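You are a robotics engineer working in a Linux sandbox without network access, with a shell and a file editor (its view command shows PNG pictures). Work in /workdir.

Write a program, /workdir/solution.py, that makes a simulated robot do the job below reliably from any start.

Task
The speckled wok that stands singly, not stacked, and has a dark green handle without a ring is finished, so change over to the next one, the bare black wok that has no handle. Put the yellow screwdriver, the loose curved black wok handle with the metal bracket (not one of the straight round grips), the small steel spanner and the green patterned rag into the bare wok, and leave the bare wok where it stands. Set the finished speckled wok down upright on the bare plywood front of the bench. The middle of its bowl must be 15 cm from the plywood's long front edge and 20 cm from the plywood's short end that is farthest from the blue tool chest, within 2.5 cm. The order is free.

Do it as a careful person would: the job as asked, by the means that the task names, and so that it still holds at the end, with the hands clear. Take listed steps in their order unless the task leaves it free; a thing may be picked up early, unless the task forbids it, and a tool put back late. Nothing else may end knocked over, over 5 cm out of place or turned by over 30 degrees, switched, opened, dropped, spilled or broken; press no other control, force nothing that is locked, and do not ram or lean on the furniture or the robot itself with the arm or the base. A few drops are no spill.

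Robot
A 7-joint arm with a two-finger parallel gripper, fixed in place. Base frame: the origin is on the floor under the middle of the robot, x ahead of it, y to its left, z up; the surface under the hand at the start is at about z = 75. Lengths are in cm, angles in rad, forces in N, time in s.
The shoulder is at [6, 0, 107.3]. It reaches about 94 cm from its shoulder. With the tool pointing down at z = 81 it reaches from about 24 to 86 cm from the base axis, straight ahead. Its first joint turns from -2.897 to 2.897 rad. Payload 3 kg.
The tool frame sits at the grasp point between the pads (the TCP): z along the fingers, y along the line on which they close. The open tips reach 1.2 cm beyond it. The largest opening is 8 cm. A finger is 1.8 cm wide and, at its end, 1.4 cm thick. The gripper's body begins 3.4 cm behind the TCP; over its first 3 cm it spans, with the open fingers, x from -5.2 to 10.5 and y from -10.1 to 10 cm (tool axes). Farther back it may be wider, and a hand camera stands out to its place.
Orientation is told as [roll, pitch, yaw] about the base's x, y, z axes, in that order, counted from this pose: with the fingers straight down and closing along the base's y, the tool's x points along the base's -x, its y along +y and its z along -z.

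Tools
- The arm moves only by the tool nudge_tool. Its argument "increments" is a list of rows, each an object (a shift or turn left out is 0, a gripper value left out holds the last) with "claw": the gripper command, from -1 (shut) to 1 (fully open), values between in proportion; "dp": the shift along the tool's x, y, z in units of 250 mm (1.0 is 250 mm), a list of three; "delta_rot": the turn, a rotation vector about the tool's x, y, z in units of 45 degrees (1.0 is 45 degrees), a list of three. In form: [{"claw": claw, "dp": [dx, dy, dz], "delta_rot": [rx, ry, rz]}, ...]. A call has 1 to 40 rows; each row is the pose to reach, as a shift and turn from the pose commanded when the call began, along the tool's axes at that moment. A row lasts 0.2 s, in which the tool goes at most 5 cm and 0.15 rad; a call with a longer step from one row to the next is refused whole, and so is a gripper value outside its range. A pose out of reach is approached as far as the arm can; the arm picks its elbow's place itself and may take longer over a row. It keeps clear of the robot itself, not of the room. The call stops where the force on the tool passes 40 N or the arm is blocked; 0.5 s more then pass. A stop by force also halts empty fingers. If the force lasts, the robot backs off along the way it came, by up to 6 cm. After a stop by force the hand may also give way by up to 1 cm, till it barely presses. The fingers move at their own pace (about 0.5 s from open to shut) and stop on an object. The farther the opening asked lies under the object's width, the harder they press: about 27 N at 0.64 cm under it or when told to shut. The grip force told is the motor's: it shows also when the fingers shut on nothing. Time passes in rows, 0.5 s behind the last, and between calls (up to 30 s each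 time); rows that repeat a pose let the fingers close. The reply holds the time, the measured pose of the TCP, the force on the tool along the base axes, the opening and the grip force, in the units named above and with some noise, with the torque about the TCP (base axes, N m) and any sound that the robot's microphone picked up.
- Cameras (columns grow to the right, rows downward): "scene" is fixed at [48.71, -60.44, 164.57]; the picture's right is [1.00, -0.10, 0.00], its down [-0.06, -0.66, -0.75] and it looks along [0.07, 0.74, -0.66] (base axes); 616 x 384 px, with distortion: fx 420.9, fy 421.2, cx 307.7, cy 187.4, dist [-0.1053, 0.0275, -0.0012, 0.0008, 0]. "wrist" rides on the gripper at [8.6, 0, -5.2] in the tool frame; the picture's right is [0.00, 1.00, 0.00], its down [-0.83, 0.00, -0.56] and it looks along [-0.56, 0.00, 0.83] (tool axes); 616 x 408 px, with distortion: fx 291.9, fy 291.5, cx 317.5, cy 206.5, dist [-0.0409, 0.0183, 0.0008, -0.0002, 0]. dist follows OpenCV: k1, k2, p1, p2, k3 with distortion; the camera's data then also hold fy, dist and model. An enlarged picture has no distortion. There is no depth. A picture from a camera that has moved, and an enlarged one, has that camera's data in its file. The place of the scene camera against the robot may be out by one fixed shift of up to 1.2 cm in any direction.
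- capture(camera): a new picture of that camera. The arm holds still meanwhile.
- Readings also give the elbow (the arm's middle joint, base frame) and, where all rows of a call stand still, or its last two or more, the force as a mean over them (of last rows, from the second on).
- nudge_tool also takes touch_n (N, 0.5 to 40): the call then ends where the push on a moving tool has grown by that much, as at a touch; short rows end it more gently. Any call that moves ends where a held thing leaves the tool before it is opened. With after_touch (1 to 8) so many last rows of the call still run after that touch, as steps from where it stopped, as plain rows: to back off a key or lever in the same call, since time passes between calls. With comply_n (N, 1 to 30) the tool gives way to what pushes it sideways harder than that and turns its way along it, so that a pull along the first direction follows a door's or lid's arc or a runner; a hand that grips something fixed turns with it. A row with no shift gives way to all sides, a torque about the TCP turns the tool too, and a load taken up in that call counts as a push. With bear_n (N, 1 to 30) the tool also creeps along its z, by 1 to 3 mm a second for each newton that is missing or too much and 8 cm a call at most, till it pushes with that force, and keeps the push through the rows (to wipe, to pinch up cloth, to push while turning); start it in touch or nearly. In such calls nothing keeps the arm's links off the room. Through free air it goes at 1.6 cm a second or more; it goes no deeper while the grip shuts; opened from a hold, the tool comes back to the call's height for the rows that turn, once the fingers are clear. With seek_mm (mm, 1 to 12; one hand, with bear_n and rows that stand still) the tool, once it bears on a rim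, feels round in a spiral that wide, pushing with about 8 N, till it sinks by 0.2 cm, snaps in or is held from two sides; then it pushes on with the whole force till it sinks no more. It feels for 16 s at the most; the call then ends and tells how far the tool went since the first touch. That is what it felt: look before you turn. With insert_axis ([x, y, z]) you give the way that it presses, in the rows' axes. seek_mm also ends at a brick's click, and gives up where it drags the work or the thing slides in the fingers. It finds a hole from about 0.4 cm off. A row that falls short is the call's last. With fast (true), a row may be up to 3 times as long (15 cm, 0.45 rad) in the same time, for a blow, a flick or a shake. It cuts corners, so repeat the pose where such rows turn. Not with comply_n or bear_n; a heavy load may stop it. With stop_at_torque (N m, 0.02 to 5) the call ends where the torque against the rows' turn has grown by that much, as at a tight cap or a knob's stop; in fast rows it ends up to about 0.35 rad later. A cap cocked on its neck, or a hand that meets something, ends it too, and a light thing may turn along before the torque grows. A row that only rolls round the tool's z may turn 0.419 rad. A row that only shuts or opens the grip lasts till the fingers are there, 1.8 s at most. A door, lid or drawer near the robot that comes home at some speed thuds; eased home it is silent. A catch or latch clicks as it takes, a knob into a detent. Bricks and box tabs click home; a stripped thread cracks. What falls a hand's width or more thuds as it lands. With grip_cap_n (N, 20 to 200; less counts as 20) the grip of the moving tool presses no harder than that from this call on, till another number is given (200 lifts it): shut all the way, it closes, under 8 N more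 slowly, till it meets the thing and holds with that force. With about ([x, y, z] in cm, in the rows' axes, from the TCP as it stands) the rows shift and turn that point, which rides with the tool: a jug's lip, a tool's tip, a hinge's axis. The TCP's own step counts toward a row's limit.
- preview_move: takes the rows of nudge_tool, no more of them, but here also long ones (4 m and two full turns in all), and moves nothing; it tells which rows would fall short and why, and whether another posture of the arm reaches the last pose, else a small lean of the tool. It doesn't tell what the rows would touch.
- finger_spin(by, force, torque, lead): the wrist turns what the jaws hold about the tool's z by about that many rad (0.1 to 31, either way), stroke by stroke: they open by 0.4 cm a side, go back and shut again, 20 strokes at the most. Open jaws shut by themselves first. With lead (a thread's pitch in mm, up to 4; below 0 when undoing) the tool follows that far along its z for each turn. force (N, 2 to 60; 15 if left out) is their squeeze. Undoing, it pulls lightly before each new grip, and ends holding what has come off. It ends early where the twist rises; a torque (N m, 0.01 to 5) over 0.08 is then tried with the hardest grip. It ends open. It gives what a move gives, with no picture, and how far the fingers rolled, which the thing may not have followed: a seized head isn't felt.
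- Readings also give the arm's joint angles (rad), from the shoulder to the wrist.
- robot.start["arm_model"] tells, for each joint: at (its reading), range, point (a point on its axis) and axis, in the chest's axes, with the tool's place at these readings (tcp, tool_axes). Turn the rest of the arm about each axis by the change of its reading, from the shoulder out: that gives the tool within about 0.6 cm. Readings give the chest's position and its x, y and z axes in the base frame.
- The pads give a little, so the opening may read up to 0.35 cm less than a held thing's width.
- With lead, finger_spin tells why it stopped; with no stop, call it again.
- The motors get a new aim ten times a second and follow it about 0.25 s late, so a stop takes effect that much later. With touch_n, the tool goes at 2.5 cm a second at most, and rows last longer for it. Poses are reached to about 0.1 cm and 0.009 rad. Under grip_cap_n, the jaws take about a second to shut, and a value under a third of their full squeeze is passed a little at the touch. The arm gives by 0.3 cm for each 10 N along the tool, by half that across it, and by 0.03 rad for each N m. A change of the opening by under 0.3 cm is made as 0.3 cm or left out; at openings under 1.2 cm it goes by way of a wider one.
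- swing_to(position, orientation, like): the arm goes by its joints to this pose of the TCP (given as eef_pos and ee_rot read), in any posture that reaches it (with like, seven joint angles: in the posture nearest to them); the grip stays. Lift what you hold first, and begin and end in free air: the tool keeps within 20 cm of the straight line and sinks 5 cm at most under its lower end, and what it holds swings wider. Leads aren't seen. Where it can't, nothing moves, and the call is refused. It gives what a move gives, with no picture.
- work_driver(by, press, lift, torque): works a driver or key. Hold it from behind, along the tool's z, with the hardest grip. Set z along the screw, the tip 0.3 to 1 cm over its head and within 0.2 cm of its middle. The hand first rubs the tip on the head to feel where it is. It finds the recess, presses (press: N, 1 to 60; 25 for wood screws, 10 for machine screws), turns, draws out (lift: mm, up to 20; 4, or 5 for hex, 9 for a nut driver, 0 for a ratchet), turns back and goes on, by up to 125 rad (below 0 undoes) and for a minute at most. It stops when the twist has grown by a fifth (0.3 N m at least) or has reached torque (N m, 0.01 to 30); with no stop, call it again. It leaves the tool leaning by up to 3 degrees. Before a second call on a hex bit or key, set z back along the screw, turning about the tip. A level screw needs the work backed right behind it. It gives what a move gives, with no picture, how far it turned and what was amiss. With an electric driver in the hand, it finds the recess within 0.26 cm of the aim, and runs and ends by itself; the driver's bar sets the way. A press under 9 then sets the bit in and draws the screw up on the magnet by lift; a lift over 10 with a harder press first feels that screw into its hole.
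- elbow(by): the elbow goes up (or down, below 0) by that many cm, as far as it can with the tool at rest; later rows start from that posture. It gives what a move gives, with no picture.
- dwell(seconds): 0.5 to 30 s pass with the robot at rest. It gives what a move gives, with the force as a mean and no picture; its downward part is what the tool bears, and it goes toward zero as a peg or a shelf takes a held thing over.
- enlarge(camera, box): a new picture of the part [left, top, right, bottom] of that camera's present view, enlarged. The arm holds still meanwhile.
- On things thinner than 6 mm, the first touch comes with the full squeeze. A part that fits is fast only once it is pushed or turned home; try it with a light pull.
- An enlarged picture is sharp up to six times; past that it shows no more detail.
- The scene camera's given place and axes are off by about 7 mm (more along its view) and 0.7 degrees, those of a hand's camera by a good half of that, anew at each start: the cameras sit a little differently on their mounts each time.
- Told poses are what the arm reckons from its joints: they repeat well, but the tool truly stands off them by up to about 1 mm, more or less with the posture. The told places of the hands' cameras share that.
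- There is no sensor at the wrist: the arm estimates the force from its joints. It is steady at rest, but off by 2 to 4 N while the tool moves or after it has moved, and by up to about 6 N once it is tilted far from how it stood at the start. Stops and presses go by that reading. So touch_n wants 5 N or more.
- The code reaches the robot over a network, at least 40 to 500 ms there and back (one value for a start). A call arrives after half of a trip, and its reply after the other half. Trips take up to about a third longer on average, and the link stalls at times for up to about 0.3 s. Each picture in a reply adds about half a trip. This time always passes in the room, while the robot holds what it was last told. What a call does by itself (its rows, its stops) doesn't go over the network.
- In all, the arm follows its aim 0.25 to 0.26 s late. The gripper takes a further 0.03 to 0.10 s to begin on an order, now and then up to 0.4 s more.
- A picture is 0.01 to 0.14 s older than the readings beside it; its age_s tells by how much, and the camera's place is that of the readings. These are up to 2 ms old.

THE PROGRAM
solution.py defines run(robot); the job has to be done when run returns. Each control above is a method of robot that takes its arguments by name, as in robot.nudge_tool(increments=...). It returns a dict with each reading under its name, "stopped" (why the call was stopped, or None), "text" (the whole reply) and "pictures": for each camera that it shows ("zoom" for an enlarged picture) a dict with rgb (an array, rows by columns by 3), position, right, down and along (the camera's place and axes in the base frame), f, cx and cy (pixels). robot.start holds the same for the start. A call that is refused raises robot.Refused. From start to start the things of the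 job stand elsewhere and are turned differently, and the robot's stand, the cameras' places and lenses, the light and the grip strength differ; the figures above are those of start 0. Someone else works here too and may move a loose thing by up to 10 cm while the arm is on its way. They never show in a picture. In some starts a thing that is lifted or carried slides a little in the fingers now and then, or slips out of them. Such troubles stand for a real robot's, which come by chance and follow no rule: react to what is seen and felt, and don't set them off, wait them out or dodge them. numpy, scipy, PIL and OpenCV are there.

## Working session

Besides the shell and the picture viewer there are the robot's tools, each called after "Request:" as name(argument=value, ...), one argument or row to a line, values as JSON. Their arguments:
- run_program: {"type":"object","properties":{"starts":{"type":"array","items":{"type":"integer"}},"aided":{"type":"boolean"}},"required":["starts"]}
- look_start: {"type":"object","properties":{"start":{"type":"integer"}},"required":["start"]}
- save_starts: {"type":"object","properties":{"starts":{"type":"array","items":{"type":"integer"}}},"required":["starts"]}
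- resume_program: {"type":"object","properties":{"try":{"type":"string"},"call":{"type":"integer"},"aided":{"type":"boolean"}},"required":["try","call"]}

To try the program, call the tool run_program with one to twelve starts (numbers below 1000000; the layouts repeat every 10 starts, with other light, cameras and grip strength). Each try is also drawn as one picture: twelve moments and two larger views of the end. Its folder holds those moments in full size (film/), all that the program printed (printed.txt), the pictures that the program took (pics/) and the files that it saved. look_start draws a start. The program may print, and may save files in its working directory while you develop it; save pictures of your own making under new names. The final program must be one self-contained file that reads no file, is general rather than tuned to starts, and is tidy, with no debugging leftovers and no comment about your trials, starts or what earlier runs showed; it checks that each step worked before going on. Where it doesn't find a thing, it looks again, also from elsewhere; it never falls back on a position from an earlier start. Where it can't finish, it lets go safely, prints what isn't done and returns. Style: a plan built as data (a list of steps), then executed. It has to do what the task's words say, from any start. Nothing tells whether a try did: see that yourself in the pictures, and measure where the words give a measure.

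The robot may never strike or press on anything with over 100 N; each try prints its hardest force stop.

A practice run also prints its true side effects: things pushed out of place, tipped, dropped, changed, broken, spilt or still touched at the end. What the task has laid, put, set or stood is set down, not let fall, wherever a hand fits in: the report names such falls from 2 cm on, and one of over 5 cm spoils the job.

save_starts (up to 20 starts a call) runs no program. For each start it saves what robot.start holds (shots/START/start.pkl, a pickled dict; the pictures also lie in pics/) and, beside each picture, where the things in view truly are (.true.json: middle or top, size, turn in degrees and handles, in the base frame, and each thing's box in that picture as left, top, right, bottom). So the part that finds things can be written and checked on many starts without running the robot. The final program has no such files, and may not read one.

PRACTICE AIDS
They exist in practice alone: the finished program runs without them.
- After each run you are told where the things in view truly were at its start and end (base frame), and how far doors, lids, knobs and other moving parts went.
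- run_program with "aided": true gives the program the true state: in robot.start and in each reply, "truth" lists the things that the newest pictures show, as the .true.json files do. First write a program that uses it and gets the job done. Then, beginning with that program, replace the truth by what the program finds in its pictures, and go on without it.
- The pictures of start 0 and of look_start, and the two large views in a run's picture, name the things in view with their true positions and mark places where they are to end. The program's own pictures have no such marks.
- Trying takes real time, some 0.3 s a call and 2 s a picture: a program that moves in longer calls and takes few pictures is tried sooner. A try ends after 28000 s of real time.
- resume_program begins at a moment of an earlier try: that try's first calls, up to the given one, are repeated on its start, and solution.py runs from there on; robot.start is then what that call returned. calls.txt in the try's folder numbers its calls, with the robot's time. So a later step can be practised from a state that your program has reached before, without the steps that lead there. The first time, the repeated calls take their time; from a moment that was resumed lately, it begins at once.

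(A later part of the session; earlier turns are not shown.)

```bash
cd /workdir; ls; ls dev; wc -l dev/p_*.py
```

```text
__pycache__
dev
dev_bak1
out
pics
runs
shots
solution.py
start0
a1.py
a2.py
build.sh
dbg.py
e1.py
e2.py
e3.py
e4.py
e5.py
e6.py
lg.sh
lib0.py
mont.py
off.py
p_arm.py
p_bench.py
p_clear.py
p_head.py
p_job.py
p_outline.py
p_scene.py
p_things.py
p_view.py
p_wok.py
rect.py
sheet.py
t_bench.py
t_cast.py
t_col.py
t_crop.py
t_f.py
t_h.py
t_h2.py
t_h3.py
t_h4.py
t_h5.py
t_h6.py
t_h7.py
t_h8.py
t_hb.py
t_hull.py
t_mv.py
t_out.py
t_out2.py
t_sp.py
t_th.py
t_tri.py
t_tri2.py
t_wok.py
t_wok2.py
x1.py
x2.py
  191 dev/p_arm.py
   80 dev/p_bench.py
   39 dev/p_clear.py
   16 dev/p_head.py
  337 dev/p_job.py
   99 dev/p_outline.py
  181 dev/p_scene.py
  202 dev/p_things.py
  106 dev/p_view.py
  135 dev/p_wok.py
 1386 total
```

```bash
cd /workdir/dev; cat build.sh; cat p_head.py p_arm.py p_view.py p_outline.py
```

```text
#!/bin/bash
cd /workdir/dev
cat p_head.py p_arm.py p_view.py p_outline.py p_wok.py p_bench.py p_things.py p_clear.py p_scene.py p_job.py "$@" > ../solution.py
python3 -m py_compile ../solution.py && wc -l ../solution.py
"""Change over from the finished speckled wok to the bare one.

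Lengths are in cm and angles in rad, in the robot's base frame.
"""
import math
from dataclasses import dataclass, replace
from itertools import islice, product
from typing import Callable

import cv2
import numpy as np
from scipy import fft, interpolate, ndimage, optimize
from scipy.spatial.transform import Rotation

UP = np.array([0.0, 0.0, 1.0])
BENCH_Z = 75.0


# ------------------------------------------------------------------ geometry

TOOL_DOWN = np.diag([-1.0, 1.0, -1.0])
CAMERA_AT = np.array([8.6, 0.0, -5.2])
CAMERA_PITCH = 0.597
TIP = 1.2


class Failed(Exception):
    """A step did not work."""


def wrap(angle):
    return (angle + math.pi) % (2 * math.pi) - math.pi


def heading(angle):
    return np.array([math.cos(angle), math.sin(angle), 0.0])


def bearing(vector):
    return math.atan2(vector[1], vector[0])


def at_height(point, z):
    return np.array([point[0], point[1], z], float)


def flat_distance(a, b):
    return math.hypot(a[0] - b[0], a[1] - b[1])


def tool_axes(yaw, pitch=0.0, roll=0.0):
    """Tool axes for a hand that faces `yaw`, with its camera behind it."""
    return Rotation.from_euler("xyz", [roll, pitch, yaw]).as_matrix() @ TOOL_DOWN


def tool_angles(axes):
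    roll, pitch, yaw = Rotation.from_matrix(axes @ TOOL_DOWN).as_euler("xyz")
    return yaw, pitch, roll


class Kinematics:
    """The arm's chain, for choosing poses and postures that it reaches with ease."""

    def __init__(self, start):
        model = start["arm_model"]
        chest, axes = np.array(start["chest position"]), np.array(start["chest axes"]).T
        self.zero = np.array(model["at"])
        self.low, self.high = np.array(model["range"]).T
        self.points = np.array(model["point"]) @ axes.T + chest
        self.axes = np.array(model["axis"]) @ axes.T
        self.axes /= np.linalg.norm(self.axes, axis=1, keepdims=True)
        self.tcp = axes @ np.array(model["tcp"]) + chest
        self.tool = Rotation.from_matrix(axes @ np.array(model["tool_axes"]).T).as_matrix()
        self.shoulder = self.points[1]

    def forward(self, joints):
        turn, shift, points, axes = np.eye(3), np.zeros(3), [], []
        for point, axis, angle in zip(self.points, self.axes, joints - self.zero):
            points.append(turn @ point + shift)
            axes.append(turn @ axis)
            own = cv2.Rodrigues(axis * angle)[0]
            shift = shift + turn @ (point - own @ point)
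            turn = turn @ own
        tcp, axes = turn @ self.tcp + shift, np.array(axes)
        jacobian = np.vstack([np.cross(axes, tcp - np.array(points)).T / 30.0, axes.T])
        return tcp, turn @ self.tool, jacobian

    def twist(self, position, axes):
        """The hand's yaw against the arm's bearing, counted within the wrist's range."""
        middle = -(self.low[6] + self.high[6]) / 2
        return wrap(tool_angles(axes)[0] - bearing(position - self.shoulder) - middle) + middle

    def solve(self, position, axes):
        """An elbow-up posture for this pose, or None if it lies too near the arm's limits."""
        joints = np.array([bearing(position - self.shoulder), 0.3, 0.0, 1.8, 0.0, 1.1,
                           -self.twist(position, axes)])
        low, high = self.low + 0.06, self.high - 0.06
        low[3] = 0.55
        for step in range(70):
            tcp, tool, jacobian = self.forward(joints)
            miss = np.concatenate([(position - tcp) / 30.0, cv2.Rodrigues(axes @ tool.T)[0].ravel()])
            if step > 8 and np.linalg.norm(miss) < 2e-3:
                return joints
            inverse = jacobian.T @ np.linalg.inv(jacobian @ jacobian.T + 2e-3 * np.eye(6))
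            ease = -joints * np.array([0, 0, 0.4, 0, 0.1, 0, 0]) * (step < 25)
            change = inverse @ miss + ease - inverse @ (jacobian @ ease)
            joints = np.clip(joints + change / max(1.0, np.abs(change).max() / 0.4), low, high)
        return None


# ----------------------------------------------------------------------- arm

class Arm:
    """Moves to poses in the base frame, and keeps the newest readings."""

    def __init__(self, robot):
        self.robot = robot
        self.chain = Kinematics(robot.start)
        self.claw = 1.0
        self.note(robot.start)

    def note(self, reply):
        self.position = np.array(reply["eef_pos"], float)
        roll, pitch, yaw = reply["ee_rot"]
        self.axes = tool_axes(yaw, pitch, roll)
        self.joints = np.array(reply["joint angles"], float)
        self.force = np.array(reply["ft_force"], float)
        self.opening, self.squeeze = reply["opening"], reply["grip_force"]
        self.stopped = reply["stopped"]
        return self.stopped is None

    def path(self, position, axes, pace):
        """Poses from here to there, eased at both ends, with the wrist inside its range."""
        start = np.array(tool_angles(self.axes))
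        turn = np.array(tool_angles(axes)) - start
        turn[0] = (wrap(bearing(position - self.chain.shoulder) - bearing(self.position - self.chain.shoulder))
                   + self.chain.twist(position, axes) - self.chain.twist(self.position, self.axes))
        shift = position - self.position
        count = max(1, math.ceil(1.3 * max(np.linalg.norm(shift) / pace, np.abs(turn).sum() / 0.13)))
        shares = np.arange(1, count + 1) / count
        shares -= 0.28 * np.sin(2 * math.pi * shares) / (2 * math.pi)
        return [(self.position + share * shift, tool_axes(*(start + share * turn))) for share in shares]

    def follow(self, poses, **options):
        """Run through the poses; False if the arm was stopped on the way."""
        while poses:
            rows = []
            for position, axes in poses[:40]:
                turn = Rotation.from_matrix(self.axes.T @ axes).as_rotvec()
                if rows and np.linalg.norm(turn) > 2.6:
                    break
                rows.append({"claw": self.claw,
                             "dp": (self.axes.T @ (position - self.position) / 25.0).tolist(),
                             "delta_rot": (turn / (math.pi / 4)).tolist()})
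            poses = poses[len(rows):]
            if not self.note(self.robot.nudge_tool(increments=rows, **options)):
                return False
        return True

    def move(self, position, axes=None, pace=4.0, **options):
        axes = self.axes if axes is None else axes
        return self.follow(self.path(np.array(position, float), axes, pace), **options)

    def go(self, position, axes=None, pace=4.0):
        """A move that has to arrive."""
        if not self.move(position, axes, pace):
            raise Failed(f"the arm was stopped ({self.stopped})")

    def feel_down(self, position, axes, highest):
        """Go down gently until the hand touches something or arrives; True if it ends at `highest` or lower."""
        slow_from = at_height(position, highest + 1.0)
        for touch in (6, 8):
            if self.position[2] < slow_from[2] + 0.3 or self.move(slow_from, axes, pace=0.5, touch_n=touch):
                self.move(position, axes, pace=0.3, touch_n=touch)
            if self.position[2] <= highest:
                return True
            self.move(self.position + 0.8 * UP, axes, pace=0.5)
        return False

    def fingers(self, opening, rows=2, **options):
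        self.claw = float(np.clip(opening / 4.0 - 1.0, -1.0, 1.0))
        return self.note(self.robot.nudge_tool(increments=[{"claw": self.claw}] * rows, **options))

    def rise(self, z):
        if self.position[2] < z - 0.5:
            return self.move(at_height(self.position, z))
        return True

    def reaches(self, position, axes):
        return self.chain.solve(position, axes) is not None

    def travel(self, position, axes):
        """Take the empty hand through free air to a pose, arriving with the elbow up."""
        posture = self.chain.solve(position, axes)
        if posture is None:
            raise Failed("a pose is out of reach")
        yaw, pitch, roll = tool_angles(axes)
        try:
            self.note(self.robot.swing_to(position=position.tolist(), orientation=[roll, pitch, yaw],
                                          like=posture.tolist()))
        except self.robot.Refused:
            self.move(position, axes)
        if self.stopped:
            raise Failed(f"the arm was stopped ({self.stopped})")

    def picture(self):
        return self.robot.capture(camera="wrist")["pictures"]["wrist"]


# ------------------------------------------------------------------ pictures

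class Patch:
    """A level grid of places on or over the bench."""

    def __init__(self, centre, reach, cell, turn=0.0):
        self.centre, self.cell, self.turn = at_height(centre, 0.0), cell, turn
        columns, rows = np.round(np.broadcast_to(reach, 2) / cell).astype(int)
        across, along = np.mgrid[-rows:rows + 1, -columns:columns + 1, 0:1][:2] * cell
        self.points = self.centre + along * heading(turn) + across * heading(turn + math.pi / 2)
        self.shape = self.points.shape[:2]


class Mount:
    """The hand camera's errors: how it sits on the hand, and its colour cast."""

    def __init__(self):
        self.error = np.zeros(6)
        self.cast = np.zeros(3, np.float32)


class View:
    """One picture of the hand camera, with the fingers masked out."""

    def __init__(self, picture, tcp, tool, opening, mount):
        self.picture, self.mount = picture, mount
        self.told = np.array([picture["right"], picture["down"], picture["along"]], float).T
        self.logs = np.log(picture["rgb"].astype(np.float32) + 12.0)
        self.grey = np.log(picture["rgb"].astype(np.float32).mean(axis=2) + 12.0)
        self.free = np.ones(self.grey.shape, np.float32)
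        pad = [(x, y, z) for x in (-1.1, 1.1) for y in (-0.3, 1.6) for z in (-1.2, 1.45)]
        stem = [(x, y, z) for x in (-1.3, 1.3) for y, z in ((0.2, -0.6), (1.8, -0.2), (0.4, -3.2), (3.0, -3.0))]
        for side in (-1, 1):
            for part in (pad, stem):
                corners = (np.array(part) + [0, opening / 2, 0]) * [1, side, 1]
                outline = cv2.convexHull(self.project(tcp + corners @ tool.T).astype(np.int32))
                cv2.fillConvexPoly(self.free, outline, 0.0)

    def pose(self, error=None):
        error = self.mount.error if error is None else error
        return self.picture["position"] + self.told @ error[:3], self.told @ cv2.Rodrigues(error[3:])[0]

    def distort(self, x, y):
        k1, k2, p1, p2, k3 = self.picture.get("dist", np.zeros(5))
        r2 = x * x + y * y
        gain = 1 + r2 * (k1 + r2 * (k2 + r2 * k3))
        return (x * gain + 2 * p1 * x * y + p2 * (r2 + 2 * x * x),
                y * gain + p1 * (r2 + 2 * y * y) + 2 * p2 * x * y)

    def project(self, points):
        position, axes = self.pose()
        local = (points - position) @ axes
        depth = np.maximum(local[..., 2], 1e-3)
        x, y = self.distort(np.clip(local[..., 0] / depth, -3, 3), np.clip(local[..., 1] / depth, -3, 3))
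        f = self.picture["f"]
        return np.stack([self.picture["cx"] + f * x, self.picture["cy"] + self.picture.get("fy", f) * y], axis=-1)

    def rays(self, pixels):
        """Lines of sight through these pixels, in the camera's own axes."""
        f = self.picture["f"]
        seen = (np.asarray(pixels, float) - [self.picture["cx"], self.picture["cy"]]) / [f, self.picture.get("fy", f)]
        true = seen.copy()
        for _ in range(4):
            true += seen - np.stack(self.distort(true[..., 0], true[..., 1]), axis=-1)
        return np.concatenate([true, np.ones_like(true[..., :1])], axis=-1)

    def on_level(self, rays, z, error=None):
        position, axes = self.pose(error)
        rays = rays @ axes.T
        return position + rays * ((z - position[2]) / rays[..., 2])[..., None]

    def sample(self, image, points):
        """The image's values at these places (rows by columns by 3), and which of them are in sight."""
        pixels = self.project(points).astype(np.float32)
        values = cv2.remap(image, pixels, None, cv2.INTER_LINEAR, borderMode=cv2.BORDER_REPLICATE)
        return values, cv2.remap(self.free, pixels, None, cv2.INTER_LINEAR) > 0.99

    def level(self, image, patch, z):
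        """The image laid onto a patch at height z, smoothed to the patch's cells."""
        size = patch.cell * self.picture["f"] / np.linalg.norm(self.pose()[0] - at_height(patch.centre, z))
        if size > 1.5:
            image = cv2.GaussianBlur(image, (0, 0), 0.4 * size)
        return self.sample(image, patch.points + z * UP)

    def colours(self):
        """Red against green, blue against green and brightness, as logarithms, free of the colour cast."""
        logs = cv2.GaussianBlur(self.logs, (0, 0), 0.8) - self.mount.cast
        return np.dstack([logs[..., 0] - logs[..., 1], logs[..., 2] - logs[..., 1], self.grey])

    def cast(self):
        """The colour cast, as it shows on the grey fingers."""
        fingers = ndimage.binary_erosion(self.free < 0.5, iterations=6)
        logs = self.logs[fingers & (self.grey >= np.percentile(self.grey[fingers], 60))]
        return np.median(logs - logs[:, 1:2], axis=0)


def correlate(image, kernel):
    return cv2.filter2D(image.astype(np.float32), -1, kernel.astype(np.float32), borderType=cv2.BORDER_CONSTANT)


def peaks(score, spacing, least):
    """Row and column of the score's local maxima, best first."""
    found = np.argwhere((score == ndimage.maximum_filter(score, spacing)) & (score > least))
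    return sorted(map(tuple, found), key=lambda cell: -score[cell])


# ------------------------------------------------------------------ outlines

class Outline:
    """The edges by which a thing is known from above. A pose is x, y, z, yaw, slope and roll."""

    def __init__(self, strokes):
        """Each stroke is a line through corners. All count alike, so small features tell as much as long sides."""
        points, ways, owners = [], [], []
        for owner, corners in enumerate(strokes):
            corners = np.array(corners, float)
            for start, step in zip(corners, np.diff(corners, axis=0)):
                length = np.linalg.norm(step)
                count = math.ceil(length / 0.6)
                points += [start + step * (index + 0.5) / count for index in range(count)]
                ways += [step / length] * count
                owners += [owner] * count
        self.points, self.ways = np.array(points), np.array(ways)
        self.strokes = np.eye(len(strokes))[owners] / np.bincount(owners)

    def laid(self, poses):
        turns = Rotation.from_euler("ZYX", poses[:, 3:]).as_matrix().transpose(0, 2, 1)
        return poses[:, None, :3] + self.points @ turns, self.ways @ turns


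def edge_field(logs, sigma):
    """Crisp edges as complex numbers: up to about 1 in size, at twice the angle of the edge's normal."""
    smooth = cv2.GaussianBlur(logs, (0, 0), sigma)
    slope = (cv2.Sobel(smooth, -1, 1, 0) + 1j * cv2.Sobel(smooth, -1, 0, 1)) * np.float32(sigma / 3.2)
    square = (slope ** 2).mean(axis=2)
    real, imaginary, energy = (cv2.GaussianBlur(part, (0, 0), sigma)
                               for part in (square.real, square.imag, (np.abs(slope) ** 2).mean(axis=2)))
    around = cv2.GaussianBlur(energy, (0, 0), 3 * sigma)
    return (real + 1j * imaginary) / (0.3 * energy + 1.1 * around + 0.05 ** 2)


def rater(views, place, blur):
    """A function that tells for many poses near `place` how well an outline lies on the views' edges."""
    fields = []
    for view in views:
        sigma = max(0.8, blur * view.picture["f"] / np.linalg.norm(view.pose()[0] - place))
        field = edge_field(view.logs, sigma) * cv2.erode(view.free, np.ones((5, 5)))
        fields.append(np.dstack([field.real, field.imag]).astype(np.float32))

    def rate(outline, poses):
        points, ways = outline.laid(poses)
        total, sight = 0.0, 0.0
        for view, field in zip(views, fields):
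            values, seen = view.sample(field, points)
            way = (view.project(points + 0.1 * ways) - view.project(points)) @ [1, 1j]
            match = -((values @ [1, -1j]) * way ** 2).real / (np.abs(way) ** 2 + 1e-9)
            shown = seen @ outline.strokes
            match = (match * seen) @ outline.strokes / np.maximum(shown, 0.5)
            total, sight = total + shown * (1 - np.exp(-np.maximum(match, -0.1) / 0.4)), sight + shown
        return (total / np.maximum(sight, min(len(views), 1.3))).mean(axis=1)

    return rate


def edge_spectra(views, patch, heights):
    """The Fourier transforms of the views' mean edges on the patch at each height."""
    shape, spectra = [fft.next_fast_len(size + int(10 / patch.cell)) for size in patch.shape], []
    for z in heights:
        total, sight = np.zeros(patch.shape, np.complex64), np.zeros(patch.shape, np.float32)
        for view in views:
            logs, seen = view.level(view.logs, patch, z)
            seen = ndimage.binary_erosion(seen, iterations=2)
            total += edge_field(logs, 0.8) * seen
            sight += seen
        spectra.append(fft.fft2(total / np.maximum(sight, 1.3), shape))
    return np.array(spectra)


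def scan(outline, roll, spectra, patch, heights):
    """Rough poses of the outline within the patch, best first."""
    best, found = np.full(patch.shape, -1.0), np.zeros(patch.shape + (2,))
    for turn in np.arange(0, 2 * math.pi, 0.07):
        points, ways = (each[0] for each in outline.laid(np.array([[0, 0, 0, turn - patch.turn, 0, roll]])))
        kernel = np.zeros(spectra.shape[1:], np.complex64)
        columns, rows = np.round(points[:, :2] / patch.cell).astype(int).T
        weights = outline.strokes.mean(axis=1) + 1 / len(points)
        np.add.at(kernel, (rows, columns), -weights * (ways[:, :2] @ [1, 1j]) ** 2)
        scores = fft.ifft2(spectra * fft.fft2(kernel).conj()).real[:, :patch.shape[0], :patch.shape[1]]
        better = scores.max(axis=0) > best
        best[better] = scores[:, better].max(axis=0)
        found[better, 0], found[better, 1] = np.take(heights, scores[:, better].argmax(axis=0)), turn
    return [np.array([*patch.points[cell][:2], *found[cell], 0.0, roll])
            for cell in peaks(best, int(2.0 / patch.cell), 0.2)[:60]]


def settle(rate, outline, pose, share):
    """The best fit of the outline near this pose, and its score; `share` scales how widely it is looked for."""
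    random, width = np.random.default_rng(0), share * np.array([0.4, 0.4, 0.7, 0.05, 0.1, 0.15])
    for _ in range(7):
        tries = pose + width * random.normal(size=(160, 6))
        good = tries[np.argsort(-rate(outline, tries))[:16]]
        pose, width = good.mean(axis=0), 0.4 * width + 0.6 * good.std(axis=0)
    return pose, rate(outline, pose[None])[0]
```

```bash
cd /workdir/dev; cat p_wok.py p_bench.py p_things.py p_clear.py
```

```text
# ---------------------------------------------------------------------- woks

BARE_SIZE = (14.8, 8.0)
SPECKLED_SIZE = (15.7, 8.5)
BOWL_RADII = np.array([0.0, 0.38, 0.55, 0.71, 0.84, 0.93, 1.0])
BOWL_HEIGHTS = np.array([0.03, 0.03, 0.15, 0.35, 0.57, 0.8, 1.03])


@dataclass
class Wok:
    """A wok by its rim: middle, radius, height over the bench, the share of it that was seen, the handle's bearing."""
    centre: np.ndarray
    radius: float
    depth: float
    share: float = 0.0
    handle: float = None

    def ring(self, angles, radii, below=0.0):
        spokes = np.column_stack([np.cos(angles), np.sin(angles), np.zeros(len(angles))])
        return at_height(self.centre, BENCH_Z + self.depth - below) + spokes[:, None] * np.reshape(radii, (-1, 1))

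    def height(self, points):
        """How high the bowl's inner face and the handle stand over the bench at these places."""
        offsets = points[..., :2] - self.centre[:2]
        share = np.linalg.norm(offsets, axis=-1) / self.radius
        height = np.where(share < 1.025, self.depth * np.interp(share, BOWL_RADII, BOWL_HEIGHTS), 0.0)
        if self.handle is not None:
            along, across = (offsets @ heading(self.handle + turn)[:2] for turn in (0, math.pi / 2))
            height[(np.abs(along - self.radius - 9) < 9) & (np.abs(across) < 1.6)] = self.depth
        return height


def rim_candidates(views, patch, size):
    """Middles of dark discs of this wok's size, best first."""
    radius, depth = size
    reach = int(radius / patch.cell) + 3
    y, x = np.mgrid[-reach:reach + 1, -reach:reach + 1] * patch.cell
    spoke = np.maximum(np.hypot(x, y), 1e-6)
    ring = np.exp(-0.5 * ((spoke - radius) / 0.45) ** 2)
    ring /= ring.sum()
    votes, weight = np.zeros(patch.shape), np.zeros(patch.shape)
    for view in views:
        grey, seen = view.level(view.grey, patch, BENCH_Z + depth)
        seen = ndimage.binary_erosion(seen, iterations=2)
        gx, gy = (ndimage.gaussian_filter(grey, 1.2, order=order) for order in ((0, 1), (1, 0)))
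        scale = seen / (np.hypot(gx, gy) + 0.05)
        votes += correlate(gx * scale, ring * x / spoke) + correlate(gy * scale, ring * y / spoke)
        weight += correlate(seen, ring)
    score = votes / (weight + 0.4)
    return [patch.points[cell] for cell in peaks(score, int(12 / patch.cell), 0.2)[:4]]


def rim_rays(view, wok, span):
    """Lines of sight to the wok's rim, where the dark bowl ends within `span` of its expected place."""
    angles = np.linspace(0, 2 * math.pi, 120, endpoint=False)
    points = wok.ring(angles, wok.radius + np.arange(-span - 0.4, span + 0.41, 0.04))
    grey, seen = view.sample(view.grey, points)
    rise = ndimage.gaussian_filter1d(grey, 2.0, axis=1, order=1)[:, 10:-10] / 0.04
    crest = rise == ndimage.maximum_filter1d(rise, 7, axis=1)
    crest &= rise > np.maximum(0.8, 0.45 * rise.max(axis=1))[:, None]
    crest[:, [0, -1]] = False
    good = seen.all(axis=1) & crest.any(axis=1)
    return view.rays(view.project(points[good, 10 + crest[good].argmax(axis=1)]).reshape(-1, 2))


def rim_misses(view, rays, x, y, radius, depth, error=None):
    points = view.on_level(rays, BENCH_Z + depth, error)
    return np.hypot(points[:, 0] - x, points[:, 1] - y) - radius


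def fit_rim(views, centre, size, free=2):
    """The wok whose rim fits near this place, or None. The first `free` of x, y, radius and depth are fitted."""
    wok = Wok(centre, *size)
    for span in (1.4, 0.7, 0.45):
        edges = [(view, rim_rays(view, wok, span)) for view in views]
        edges = [(view, rays) for view, rays in edges if len(rays) >= 12]
        if sum(len(rays) for _, rays in edges) < 24:
            return None
        rim = np.array([*wok.centre[:2], wok.radius, wok.depth])

        def misses(values):
            return np.concatenate([rim_misses(view, rays, *values, *rim[free:]) for view, rays in edges]
                                  + [0.1 * (values - rim[:free])])

        fit = optimize.least_squares(misses, rim[:free], loss="cauchy", f_scale=span / 4)
        x, y, radius, depth = *fit.x, *rim[free:]
        wok = Wok(np.array([x, y, 0.0]), radius, depth)
    ring = wok.ring(np.linspace(0, 2 * math.pi, 120, endpoint=False), [wok.radius - 0.9, wok.radius + 0.9])
    in_sight = sum(view.sample(view.grey, ring)[1].all(axis=1).sum() for view, _ in edges)
    wok.share = (np.abs(fit.fun[:-free]) < 0.25).sum() / max(in_sight, 36)
    return wok


def find_woks(views, patch):
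    """All woks that stand level on the bench, with the height of their rims measured."""
    woks = []
    for size in (BARE_SIZE, SPECKLED_SIZE):
        for centre in rim_candidates(views, patch, size):
            if all(flat_distance(centre, wok.centre) > 10 for wok in woks):
                wok = fit_rim(views, centre, size, free=4)
                if wok and wok.share > 0.4 and 13.5 < wok.radius < 17 and 6.5 < wok.depth < 12.5:
                    woks.append(wok)
    return woks


def find_again(views, wok):
    """The same wok where it stood or nearby, or None."""
    size = wok.radius, wok.depth
    fit = fit_rim(views, wok.centre, size)
    if not fit or fit.share < 0.7:
        fits = [fit_rim(views, centre, size) for centre in rim_candidates(views, Patch(wok.centre, 34, 0.5), size)]
        fits = [each for each in fits + [fit] if each and flat_distance(each.centre, wok.centre) < 16]
        fit = max(fits, key=lambda each: each.share, default=None)
    return fit if fit and fit.share > 0.55 else None


def calibrate(mount, views, woks):
    """Find how the camera sits on the hand, from the same rims seen in differently turned views."""
    for span in (1.3, 0.6, 0.4):
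        edges = [(index, view, rim_rays(view, wok, span)) for index, wok in enumerate(woks) for view in views]
        edges = [edge for edge in edges if len(edge[2]) >= 25]

        def misses(values):
            error, rims = values[:6], values[6:].reshape(-1, 3)
            return np.concatenate([rim_misses(view, rays, *rims[index], woks[index].depth, error)
                                   for index, view, rays in edges] + [error[:3] / 3.0, error[3:] / 0.05])

        guess = np.concatenate([mount.error] + [[*wok.centre[:2], wok.radius] for wok in woks])
        scales = [1.0] * 3 + [0.02] * 3 + [1.0] * 3 * len(woks)
        values = optimize.least_squares(misses, guess, loss="soft_l1", f_scale=span / 6, x_scale=scales).x
        mount.error = values[:6]
        for wok, rim in zip(woks, values[6:].reshape(-1, 3)):
            wok.centre, wok.radius = at_height(rim, 0.0), rim[2]


# --------------------------------------------------------------------- bench

MAT_TINT = np.array([-0.16, -0.02])
PLYWOOD_TINT = np.array([0.07, -0.18])


def bench_masks(colours):
    """Which of these colours are the green mat's, and which are bare wood's."""
    return [(colours[..., 2] > 4.2) & (np.linalg.norm(colours[..., :2] - tint, axis=2) < 0.13)
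            for tint in (MAT_TINT, PLYWOOD_TINT)]


def find_seam(views, patch):
    """The line where the plywood meets the mat: a point on it, and the way to the bench's back."""
    points, mats = [], []
    for view in views:
        colours, seen = view.level(view.colours(), patch, BENCH_Z)
        mat, wood = (ndimage.binary_opening(mask & seen, iterations=2) for mask in bench_masks(colours))
        points.append(patch.points[ndimage.binary_dilation(mat, iterations=2)
                                   & ndimage.binary_dilation(wood, iterations=2)])
        mats.append(patch.points[mat])
    points, mats = np.vstack(points), np.vstack(mats)
    if len(points) < 100:
        return None
    best = (0, 0.0, 0.0)
    for angle in np.arange(0, math.pi, 0.01):
        offsets = np.sort(points @ heading(angle))
        counts = np.searchsorted(offsets, offsets + 2.0) - np.arange(len(offsets))
        best = max(best, (counts.max(), angle, offsets[counts.argmax()] + 1.0))
    on_line = points[np.abs(points @ heading(best[1]) - best[2]) < 1.5]
    middle = on_line.mean(axis=0)
    along = np.linalg.svd(on_line - middle, full_matrices=False)[2][0]
    if np.ptp(on_line @ along) < 30:
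        return None
    back = np.cross(UP, along)
    return middle, back * np.sign(np.median((mats - middle) @ back))


def chest_side(views, seam, along):
    """Whether the blue tool chest stands that way along the bench (1) or the other way (-1); None if unseen."""
    offsets = []
    for view in views:
        red, blue, _ = cv2.split(cv2.blur(view.colours(), (5, 5)))
        painted = ndimage.binary_erosion((red < -0.11) & (blue > 0.06) & (blue - red > 0.24) & (view.free > 0.5), iterations=6)
        rays = view.rays(np.argwhere(painted)[:, ::-1])
        offsets.append((view.on_level(rays, BENCH_Z) - seam) @ along)
    offsets = np.concatenate(offsets)
    ahead, behind = (offsets > 35).sum(), (offsets < -35).sum()
    return None if max(ahead, behind) < 300 + 4 * min(ahead, behind) else 1 if ahead > behind else -1


def hidden_by(woks, view, points):
    """Which of these places on the bench lie behind a wok's bowl."""
    eye, hidden = view.pose()[0], np.zeros(points.shape[:-1], bool)
    for wok in woks:
        for share, rise in ((1.03, 1.0), (0.86, 0.56), (0.6, 0.15)):
            crossing = points + (eye - points) * (wok.depth * rise / (eye[2] - BENCH_Z))
            hidden |= np.linalg.norm(crossing[..., :2] - wok.centre[:2], axis=-1) < wok.radius * share
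    return hidden


def find_edge(views, woks, start, outward, reach, width):
    """How far from `start` the plywood ends in this direction: the first straight step that all views agree on."""
    patch = Patch(start + outward * reach / 2, (reach / 2, width / 2), 0.2, bearing(outward))
    steps, counts = np.zeros(patch.shape[1]), np.zeros(patch.shape[1])
    for view in views:
        colours, seen = view.level(view.colours(), patch, BENCH_Z)
        seen &= ~hidden_by(woks, view, patch.points + BENCH_Z * UP)
        seen = ndimage.binary_erosion(seen, np.ones((5, 11)))
        colours = cv2.blur(colours, (1, 9)) * np.array([3.0, 3.0, 1.0], np.float32)
        near = np.roll(colours, -2, axis=1) - np.roll(colours, 2, axis=1)
        far = np.roll(colours, -5, axis=1) - np.roll(colours, 5, axis=1)
        sharp = np.linalg.norm(near, axis=2) - 0.7 * np.linalg.norm(far - near, axis=2)
        steps += (np.clip(sharp / 0.08, 0, 1) * seen).sum(axis=0)
        counts += seen.sum(axis=0)
    share = ndimage.gaussian_filter1d(steps / np.maximum(counts, 60), 0.8)
    found = peaks(share, 11, max(0.5, 0.8 * share.max()))
    return min(found)[0] * patch.cell if found else None


# -------------------------------------------------------------------- things

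@dataclass
class Sighting:
    """A thing's middle, the bearing of its length, how well it matched, and where it can be taken, best first."""
    place: np.ndarray
    yaw: float
    score: float
    grips: np.ndarray


def straight(place, yaw, score, shifts):
    """The sighting of a straight thing that can be taken so far along from its middle."""
    return Sighting(place, yaw, score, place + np.outer(shifts, heading(yaw)))


def mean_level(views, images, patch, z, shape=lambda image: image):
    """The mean of the views' images on a patch at height z, and where any of them sees it."""
    total, sight = np.zeros(patch.shape, np.float32), np.zeros(patch.shape, np.float32)
    for view, image in zip(views, images):
        values, seen = view.level(image, patch, z)
        seen = cv2.erode(seen.astype(np.uint8), np.ones((5, 5)))
        total += shape(values) * seen
        sight += seen
    return total / np.maximum(sight, 1), sight > 0


def detail(logs):
    """How much fine detail there is around each cell: 0 on plain ground, about 1 at a strong edge."""
    fine = cv2.GaussianBlur(logs, (0, 0), 0.7) - cv2.GaussianBlur(logs, (0, 0), 1.8)
    energy = cv2.GaussianBlur((fine ** 2).mean(axis=2), (0, 0), 1.5)
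    return 0.22 * np.log1p(energy / 0.012 ** 2)


def main_axis(points):
    """Middle, bearing, length and width of a blob."""
    middle = points.mean(axis=0)
    yaw = bearing(np.linalg.svd(points - middle, full_matrices=False)[2][0])
    axes = np.array([heading(yaw), heading(yaw + math.pi / 2)])
    low, high = np.percentile((points - middle) @ axes.T, [2, 98], axis=0)
    return middle + (low + high) / 2 @ axes, yaw, *(high - low)


def largest(mask, weights):
    """The connected part of the mask that holds the most weight."""
    labels, count = ndimage.label(mask)
    return labels == 1 + np.argmax(ndimage.sum(weights, labels, range(1, count + 1))) if count else mask


def coloured(views, patch, heights, reds):
    """The largest blob of a strong yellowish colour, at the height where the views agree on it best."""
    masks = [((colours[..., 1] < -0.62) & (colours[..., 0] > reds[0]) & (colours[..., 0] < reds[1])).astype(np.float32)
             for colours in (view.colours() for view in views)]
    votes = [mean_level(views, masks, patch, z)[0] for z in heights]
    best = int(np.argmax([(vote ** 3).sum() / (vote.sum() + 20) for vote in votes]))
    mask = votes[best] > 0.55
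    return mask & largest(ndimage.binary_dilation(mask, iterations=round(0.9 / patch.cell)), mask), heights[best]


def find_spanner(views, centre, reach, heights, woks):
    """The spanner: a thin bar of fine detail that stands alone, however strictly detail is counted."""
    z = np.min(heights)
    pixel = min((view.pose()[0][2] - z) / view.picture["f"] for view in views)
    patch = Patch(centre, reach + 7, max(pixel, 0.09))
    green = mean_level(views, [view.colours()[..., 0] for view in views], patch, z)[0] < -0.25
    busy, seen = mean_level(views, [view.logs for view in views], patch, z, detail)
    border, bars = ~ndimage.binary_erosion(seen, iterations=2), []
    for least in np.arange(0.15, 1.1, 0.05):
        labels = ndimage.label(busy > least)[0]
        for label, box in enumerate(ndimage.find_objects(labels), 1):
            blob = labels[box] == label
            if 4 < blob.sum() * patch.cell ** 2 < 30 and not border[box][blob].any() and green[box][blob].mean() < 0.2:
                middle, yaw, length, width = main_axis(patch.points[box][blob])
                if 9.6 < length < 12 and width < 2.6:
                    bars.append((at_height(middle, z), yaw))
    groups = [[bar for bar in bars if flat_distance(bar[0], place) < 0.8] for place, _ in bars]
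    if not groups:
        return None
    group = max(groups, key=len)
    return straight(*group[len(group) // 2], min(1.0, len(group) / 6), (0.0, -1.5, 1.5, -2.5, 2.5))


def find_screwdriver(views, centre, reach, heights, woks):
    """The screwdriver: a yellow grip, with its shaft at one end."""
    patch = Patch(centre, reach + 10, 0.17)
    mask, z = coloured(views, patch, heights, (0.02, 0.32))
    if mask.sum() * patch.cell ** 2 < 5:
        return None
    middle, yaw, length, width = main_axis(patch.points[mask])
    strip = Patch(middle, (12, 2), 0.1, yaw)
    ridge = mean_level(views, [view.logs for view in views], strip, z, detail)[0]
    ridge = ridge[14:27].mean(axis=0) - (ridge[2:8].mean(axis=0) + ridge[-8:-2].mean(axis=0)) / 2
    if ridge[10:60].sum() > ridge[-60:-10].sum():
        yaw += math.pi
    return straight(at_height(middle, z) + 4 * heading(yaw), yaw, min(length / 8, 3.0 / width, 1.0), (-3.5, -5.0, -2.5))


def find_rag(views, centre, reach, heights, woks):
    """The rag: lime stripes on dark cloth, with a turquoise end."""
    patch = Patch(centre, reach + 8, 0.17)
    lime, z = coloured(views, patch, heights, (-0.36, -0.03))
    if lime.sum() * patch.cell ** 2 < 2:
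        return None
    colours = [view.colours() for view in views]
    dark = np.median(mean_level(views, [each[..., 2] for each in colours], patch, z)[0][lime]) - 0.35
    masks = [((each[..., 1] < -0.4) | (each[..., 0] < -0.3) | (each[..., 2] < dark)).astype(np.float32) for each in colours]
    cloth = ndimage.binary_closing(mean_level(views, masks, patch, z)[0] > 0.7, iterations=2)
    cloth &= ndimage.distance_transform_edt(~lime) * patch.cell < 4.0
    cloth = largest(ndimage.binary_opening(cloth, iterations=4) | lime, lime)
    middle, yaw, length, width = main_axis(patch.points[cloth])
    if width > 6.5:
        middle, yaw, length, width = main_axis(patch.points[lime])
    return straight(at_height(middle, z), yaw, min(1.0, lime.sum() * patch.cell ** 2 / 8), (0.0, -1.5, 1.5, -3.0, 3.0))


# Sections of a wok handle from its tail to its bracket: x, z, half width and half thickness.
GRIP_SECTIONS = np.array([(-9.5, -1.6, 1.2, 0.65), (-7.5, -0.9, 1.24, 0.75), (-4.0, -0.2, 1.2, 0.8),
                          (0.0, 0.0, 1.17, 0.85), (3.0, -0.15, 1.3, 0.9), (6.1, -0.6, 1.52, 1.0)])
NECK_SECTIONS = np.array([(6.2, -0.8, 1.1, 0.75), (7.65, -1.1, 1.1, 0.75)])
BLACK_TINT = np.array([0.02, 0.06])
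BRACKET_CORNERS = np.array([(7.8, 0.0, -0.56), (7.8, 2.25, -0.56), (8.5, 2.35, -1.45), (9.5, 0.7, -2.55)])


def flank(sections, angle):
    """The line along a bar of rounded sections that lies farthest out at this angle about its length."""
    x, z, *halves = sections.T
    pull = np.array(halves) * [[math.cos(angle)], [math.sin(angle)]]
    out = np.array(halves) * np.sign(pull) * np.abs(pull) ** 0.5 / (np.abs(pull) ** 1.5).sum(axis=0) ** (1 / 3)
    return np.column_stack([x, out[0], z + out[1]])


def handle_outline(roll, bracket=True):
    """A wok handle as it shows from above when it is rolled by so much about its length."""
    face = np.sign(math.cos(roll)) * (abs(math.cos(roll)) > 0.8)
    strokes = [[flank(GRIP_SECTIONS, angle - roll)[end] for angle in (0.4, 1.1, 2.0, 2.7)] for end in (0, -1)]
    for side in (1, -1):
        angle = (1 - side) * math.pi / 2 - roll
        edge = flank(GRIP_SECTIONS, angle)
        strokes += [edge[:3], edge[2:], flank(NECK_SECTIONS, angle)]
        if face:
            strokes.append([(-7.65 + 0.62 * math.cos(turn), 0.62 * side * math.sin(turn), 0.7 * face - 0.95)
                            for turn in np.linspace(0, math.pi, 6)])
        if bracket and (face or side * math.sin(roll) > 0):
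            corners = BRACKET_CORNERS * [1, side, 1]
            strokes += [corners[:2], corners[2:]] if face else [corners[1:3], corners[2:]]
    return Outline(strokes)


def grip_sections(xs):
    return interpolate.interp1d(GRIP_SECTIONS[:, 0], GRIP_SECTIONS, axis=0)(xs)


def posed(points, pose):
    return pose[:3] + points @ Rotation.from_euler("ZYX", pose[3:]).as_matrix().T


def blackness(pose, blacks):
    """How much of the upper face of a handle in this pose is black; `blacks` pairs each view with its black parts."""
    sections = grip_sections(np.arange(-6.3, 5.6, 0.8)) * [1, 1, 0.75, 0.75]
    face = posed(np.array([flank(sections, angle - pose[5]) for angle in (1.1, 1.57, 2.04)]), pose)
    values, seen = np.array([view.sample(black, face) for view, black in blacks]).swapaxes(0, 1)
    return (values * seen).sum() / max(seen.sum(), 15)


def find_handle(views, centre, reach, heights, woks):
    """The loose handle, by its outline and its even black: from close by any way up, from afar only upright."""
    tints = [((view.colours()[..., :2] - BLACK_TINT) ** 2).sum(axis=2) for view in views]
    blacks = [(view, np.exp(-tint / 0.1 ** 2).astype(np.float32)) for view, tint in zip(views, tints)]
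    patch, seeds = Patch(centre, reach + 8, 0.27), []
    spectra = edge_spectra(views, patch, heights)

    def plausible(pose):
        return blackness(pose, blacks) > 0.5 and all(
            flat_distance(pose[:3] + (wok.radius + 8.35) * heading(pose[3]), wok.centre) > 4 for wok in woks)

    for roll in np.arange(8 if reach < 20 else 1) * math.pi / 4:
        found = filter(plausible, scan(handle_outline(roll), roll, spectra, patch, heights))
        seeds += islice(found, 4 if roll else 12)
    if not seeds:
        return None
    for blur, share, kept in ((0.22, 1.2, 14), (0.14, 0.7, 6), (0.09, 0.35, 1)):
        rate, fits = rater(views, at_height(centre, np.mean(heights)), blur), []
        for seed in seeds:
            pose, score = settle(rate, handle_outline(seed[5]), seed, share)
            unusual = 0.015 * (1 - math.cos(pose[5])) + 0.04 * (abs(math.cos(seed[5])) < 0.8)
            fits.append((score * min(1.0, 0.4 + 0.7 * blackness(pose, blacks)) - unusual, pose))
        fits.sort(key=lambda fit: -fit[0])
        seeds = [pose for _, pose in fits[:kept]]
    score, pose = fits[0]
    x, z = grip_sections([1.5, -1.0, 4.5, -4.0, -7.0]).T[:2]
    return Sighting(pose[:3], pose[3], score, posed(np.column_stack([x, 0 * x, z]), pose))


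def handle_bearing(views, wok):
    """The bearing of the handle that is fixed to this wok, and how well it matched."""
    angles = np.arange(0, 2 * math.pi, 0.008)
    middles = wok.ring(angles, wok.radius + 8.35, below=0.5)[:, 0]
    poses = np.column_stack([middles, angles + math.pi, np.tile([-0.04, 0.0], (len(angles), 1))])
    scores = rater(views, at_height(wok.centre, BENCH_Z + wok.depth), 0.15)(handle_outline(0.0, bracket=False), poses)
    return wrap(angles[scores.argmax()]), scores.max()


# ----------------------------------------------------------------- clearance

def block(xs, ys, z):
    x, y = np.meshgrid(*(np.linspace(low, high, int(high - low) + 2) for low, high in (xs, ys)))
    return np.column_stack([x.ravel(), y.ravel(), np.full(x.size, z)])


HAND_BODY = np.vstack([block((-2.2, 2.2), (-10.1, 10.1), -3.4), block((-3.2, 3.2), (-10.4, 10.4), -7.0),
                       block((-5.2, -2.0), (-2.2, 2.2), -3.6), block((7.0, 10.5), (-1.8, 1.8), -3.8),
                       block((3.0, 12.0), (-1.8, 1.8), -6.5)])


def ground(points, woks):
    """The height of the bench, or of a wok on it, at these places."""
    return BENCH_Z + np.max([wok.height(points) for wok in woks] + [np.zeros(points.shape[:-1])], axis=0)


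def clearance(position, axes, woks):
    """How far, up to 2 cm, the hand's body keeps off these woks on its way down to a pose; below 0 it meets one."""
    body = position + HAND_BODY @ axes.T
    gaps = [(body[:, 2] - ground(body, woks)).min(), 2.0]
    for margin in (0.5, 1.0, 1.5):
        moved = body + margin * np.array([heading(angle) for angle in np.arange(8) * math.pi / 4])[:, None]
        gaps.append(max(margin, (moved[..., 2] - ground(moved, woks)).min()))
    return min(gaps)


def crowding(position, axes, grounds):
    """The share of the hand's body that would be low over something other than bare bench.

    `grounds` pairs each view with the mask of where it shows the bench."""
    body = (position + HAND_BODY @ axes.T)[None]
    free = body[..., 2] > BENCH_Z + 8.0
    for view, bench in grounds:
        values, seen = view.sample(bench, body)
        free |= seen & (values > 0.9)
    return 1.0 - free.mean()
```

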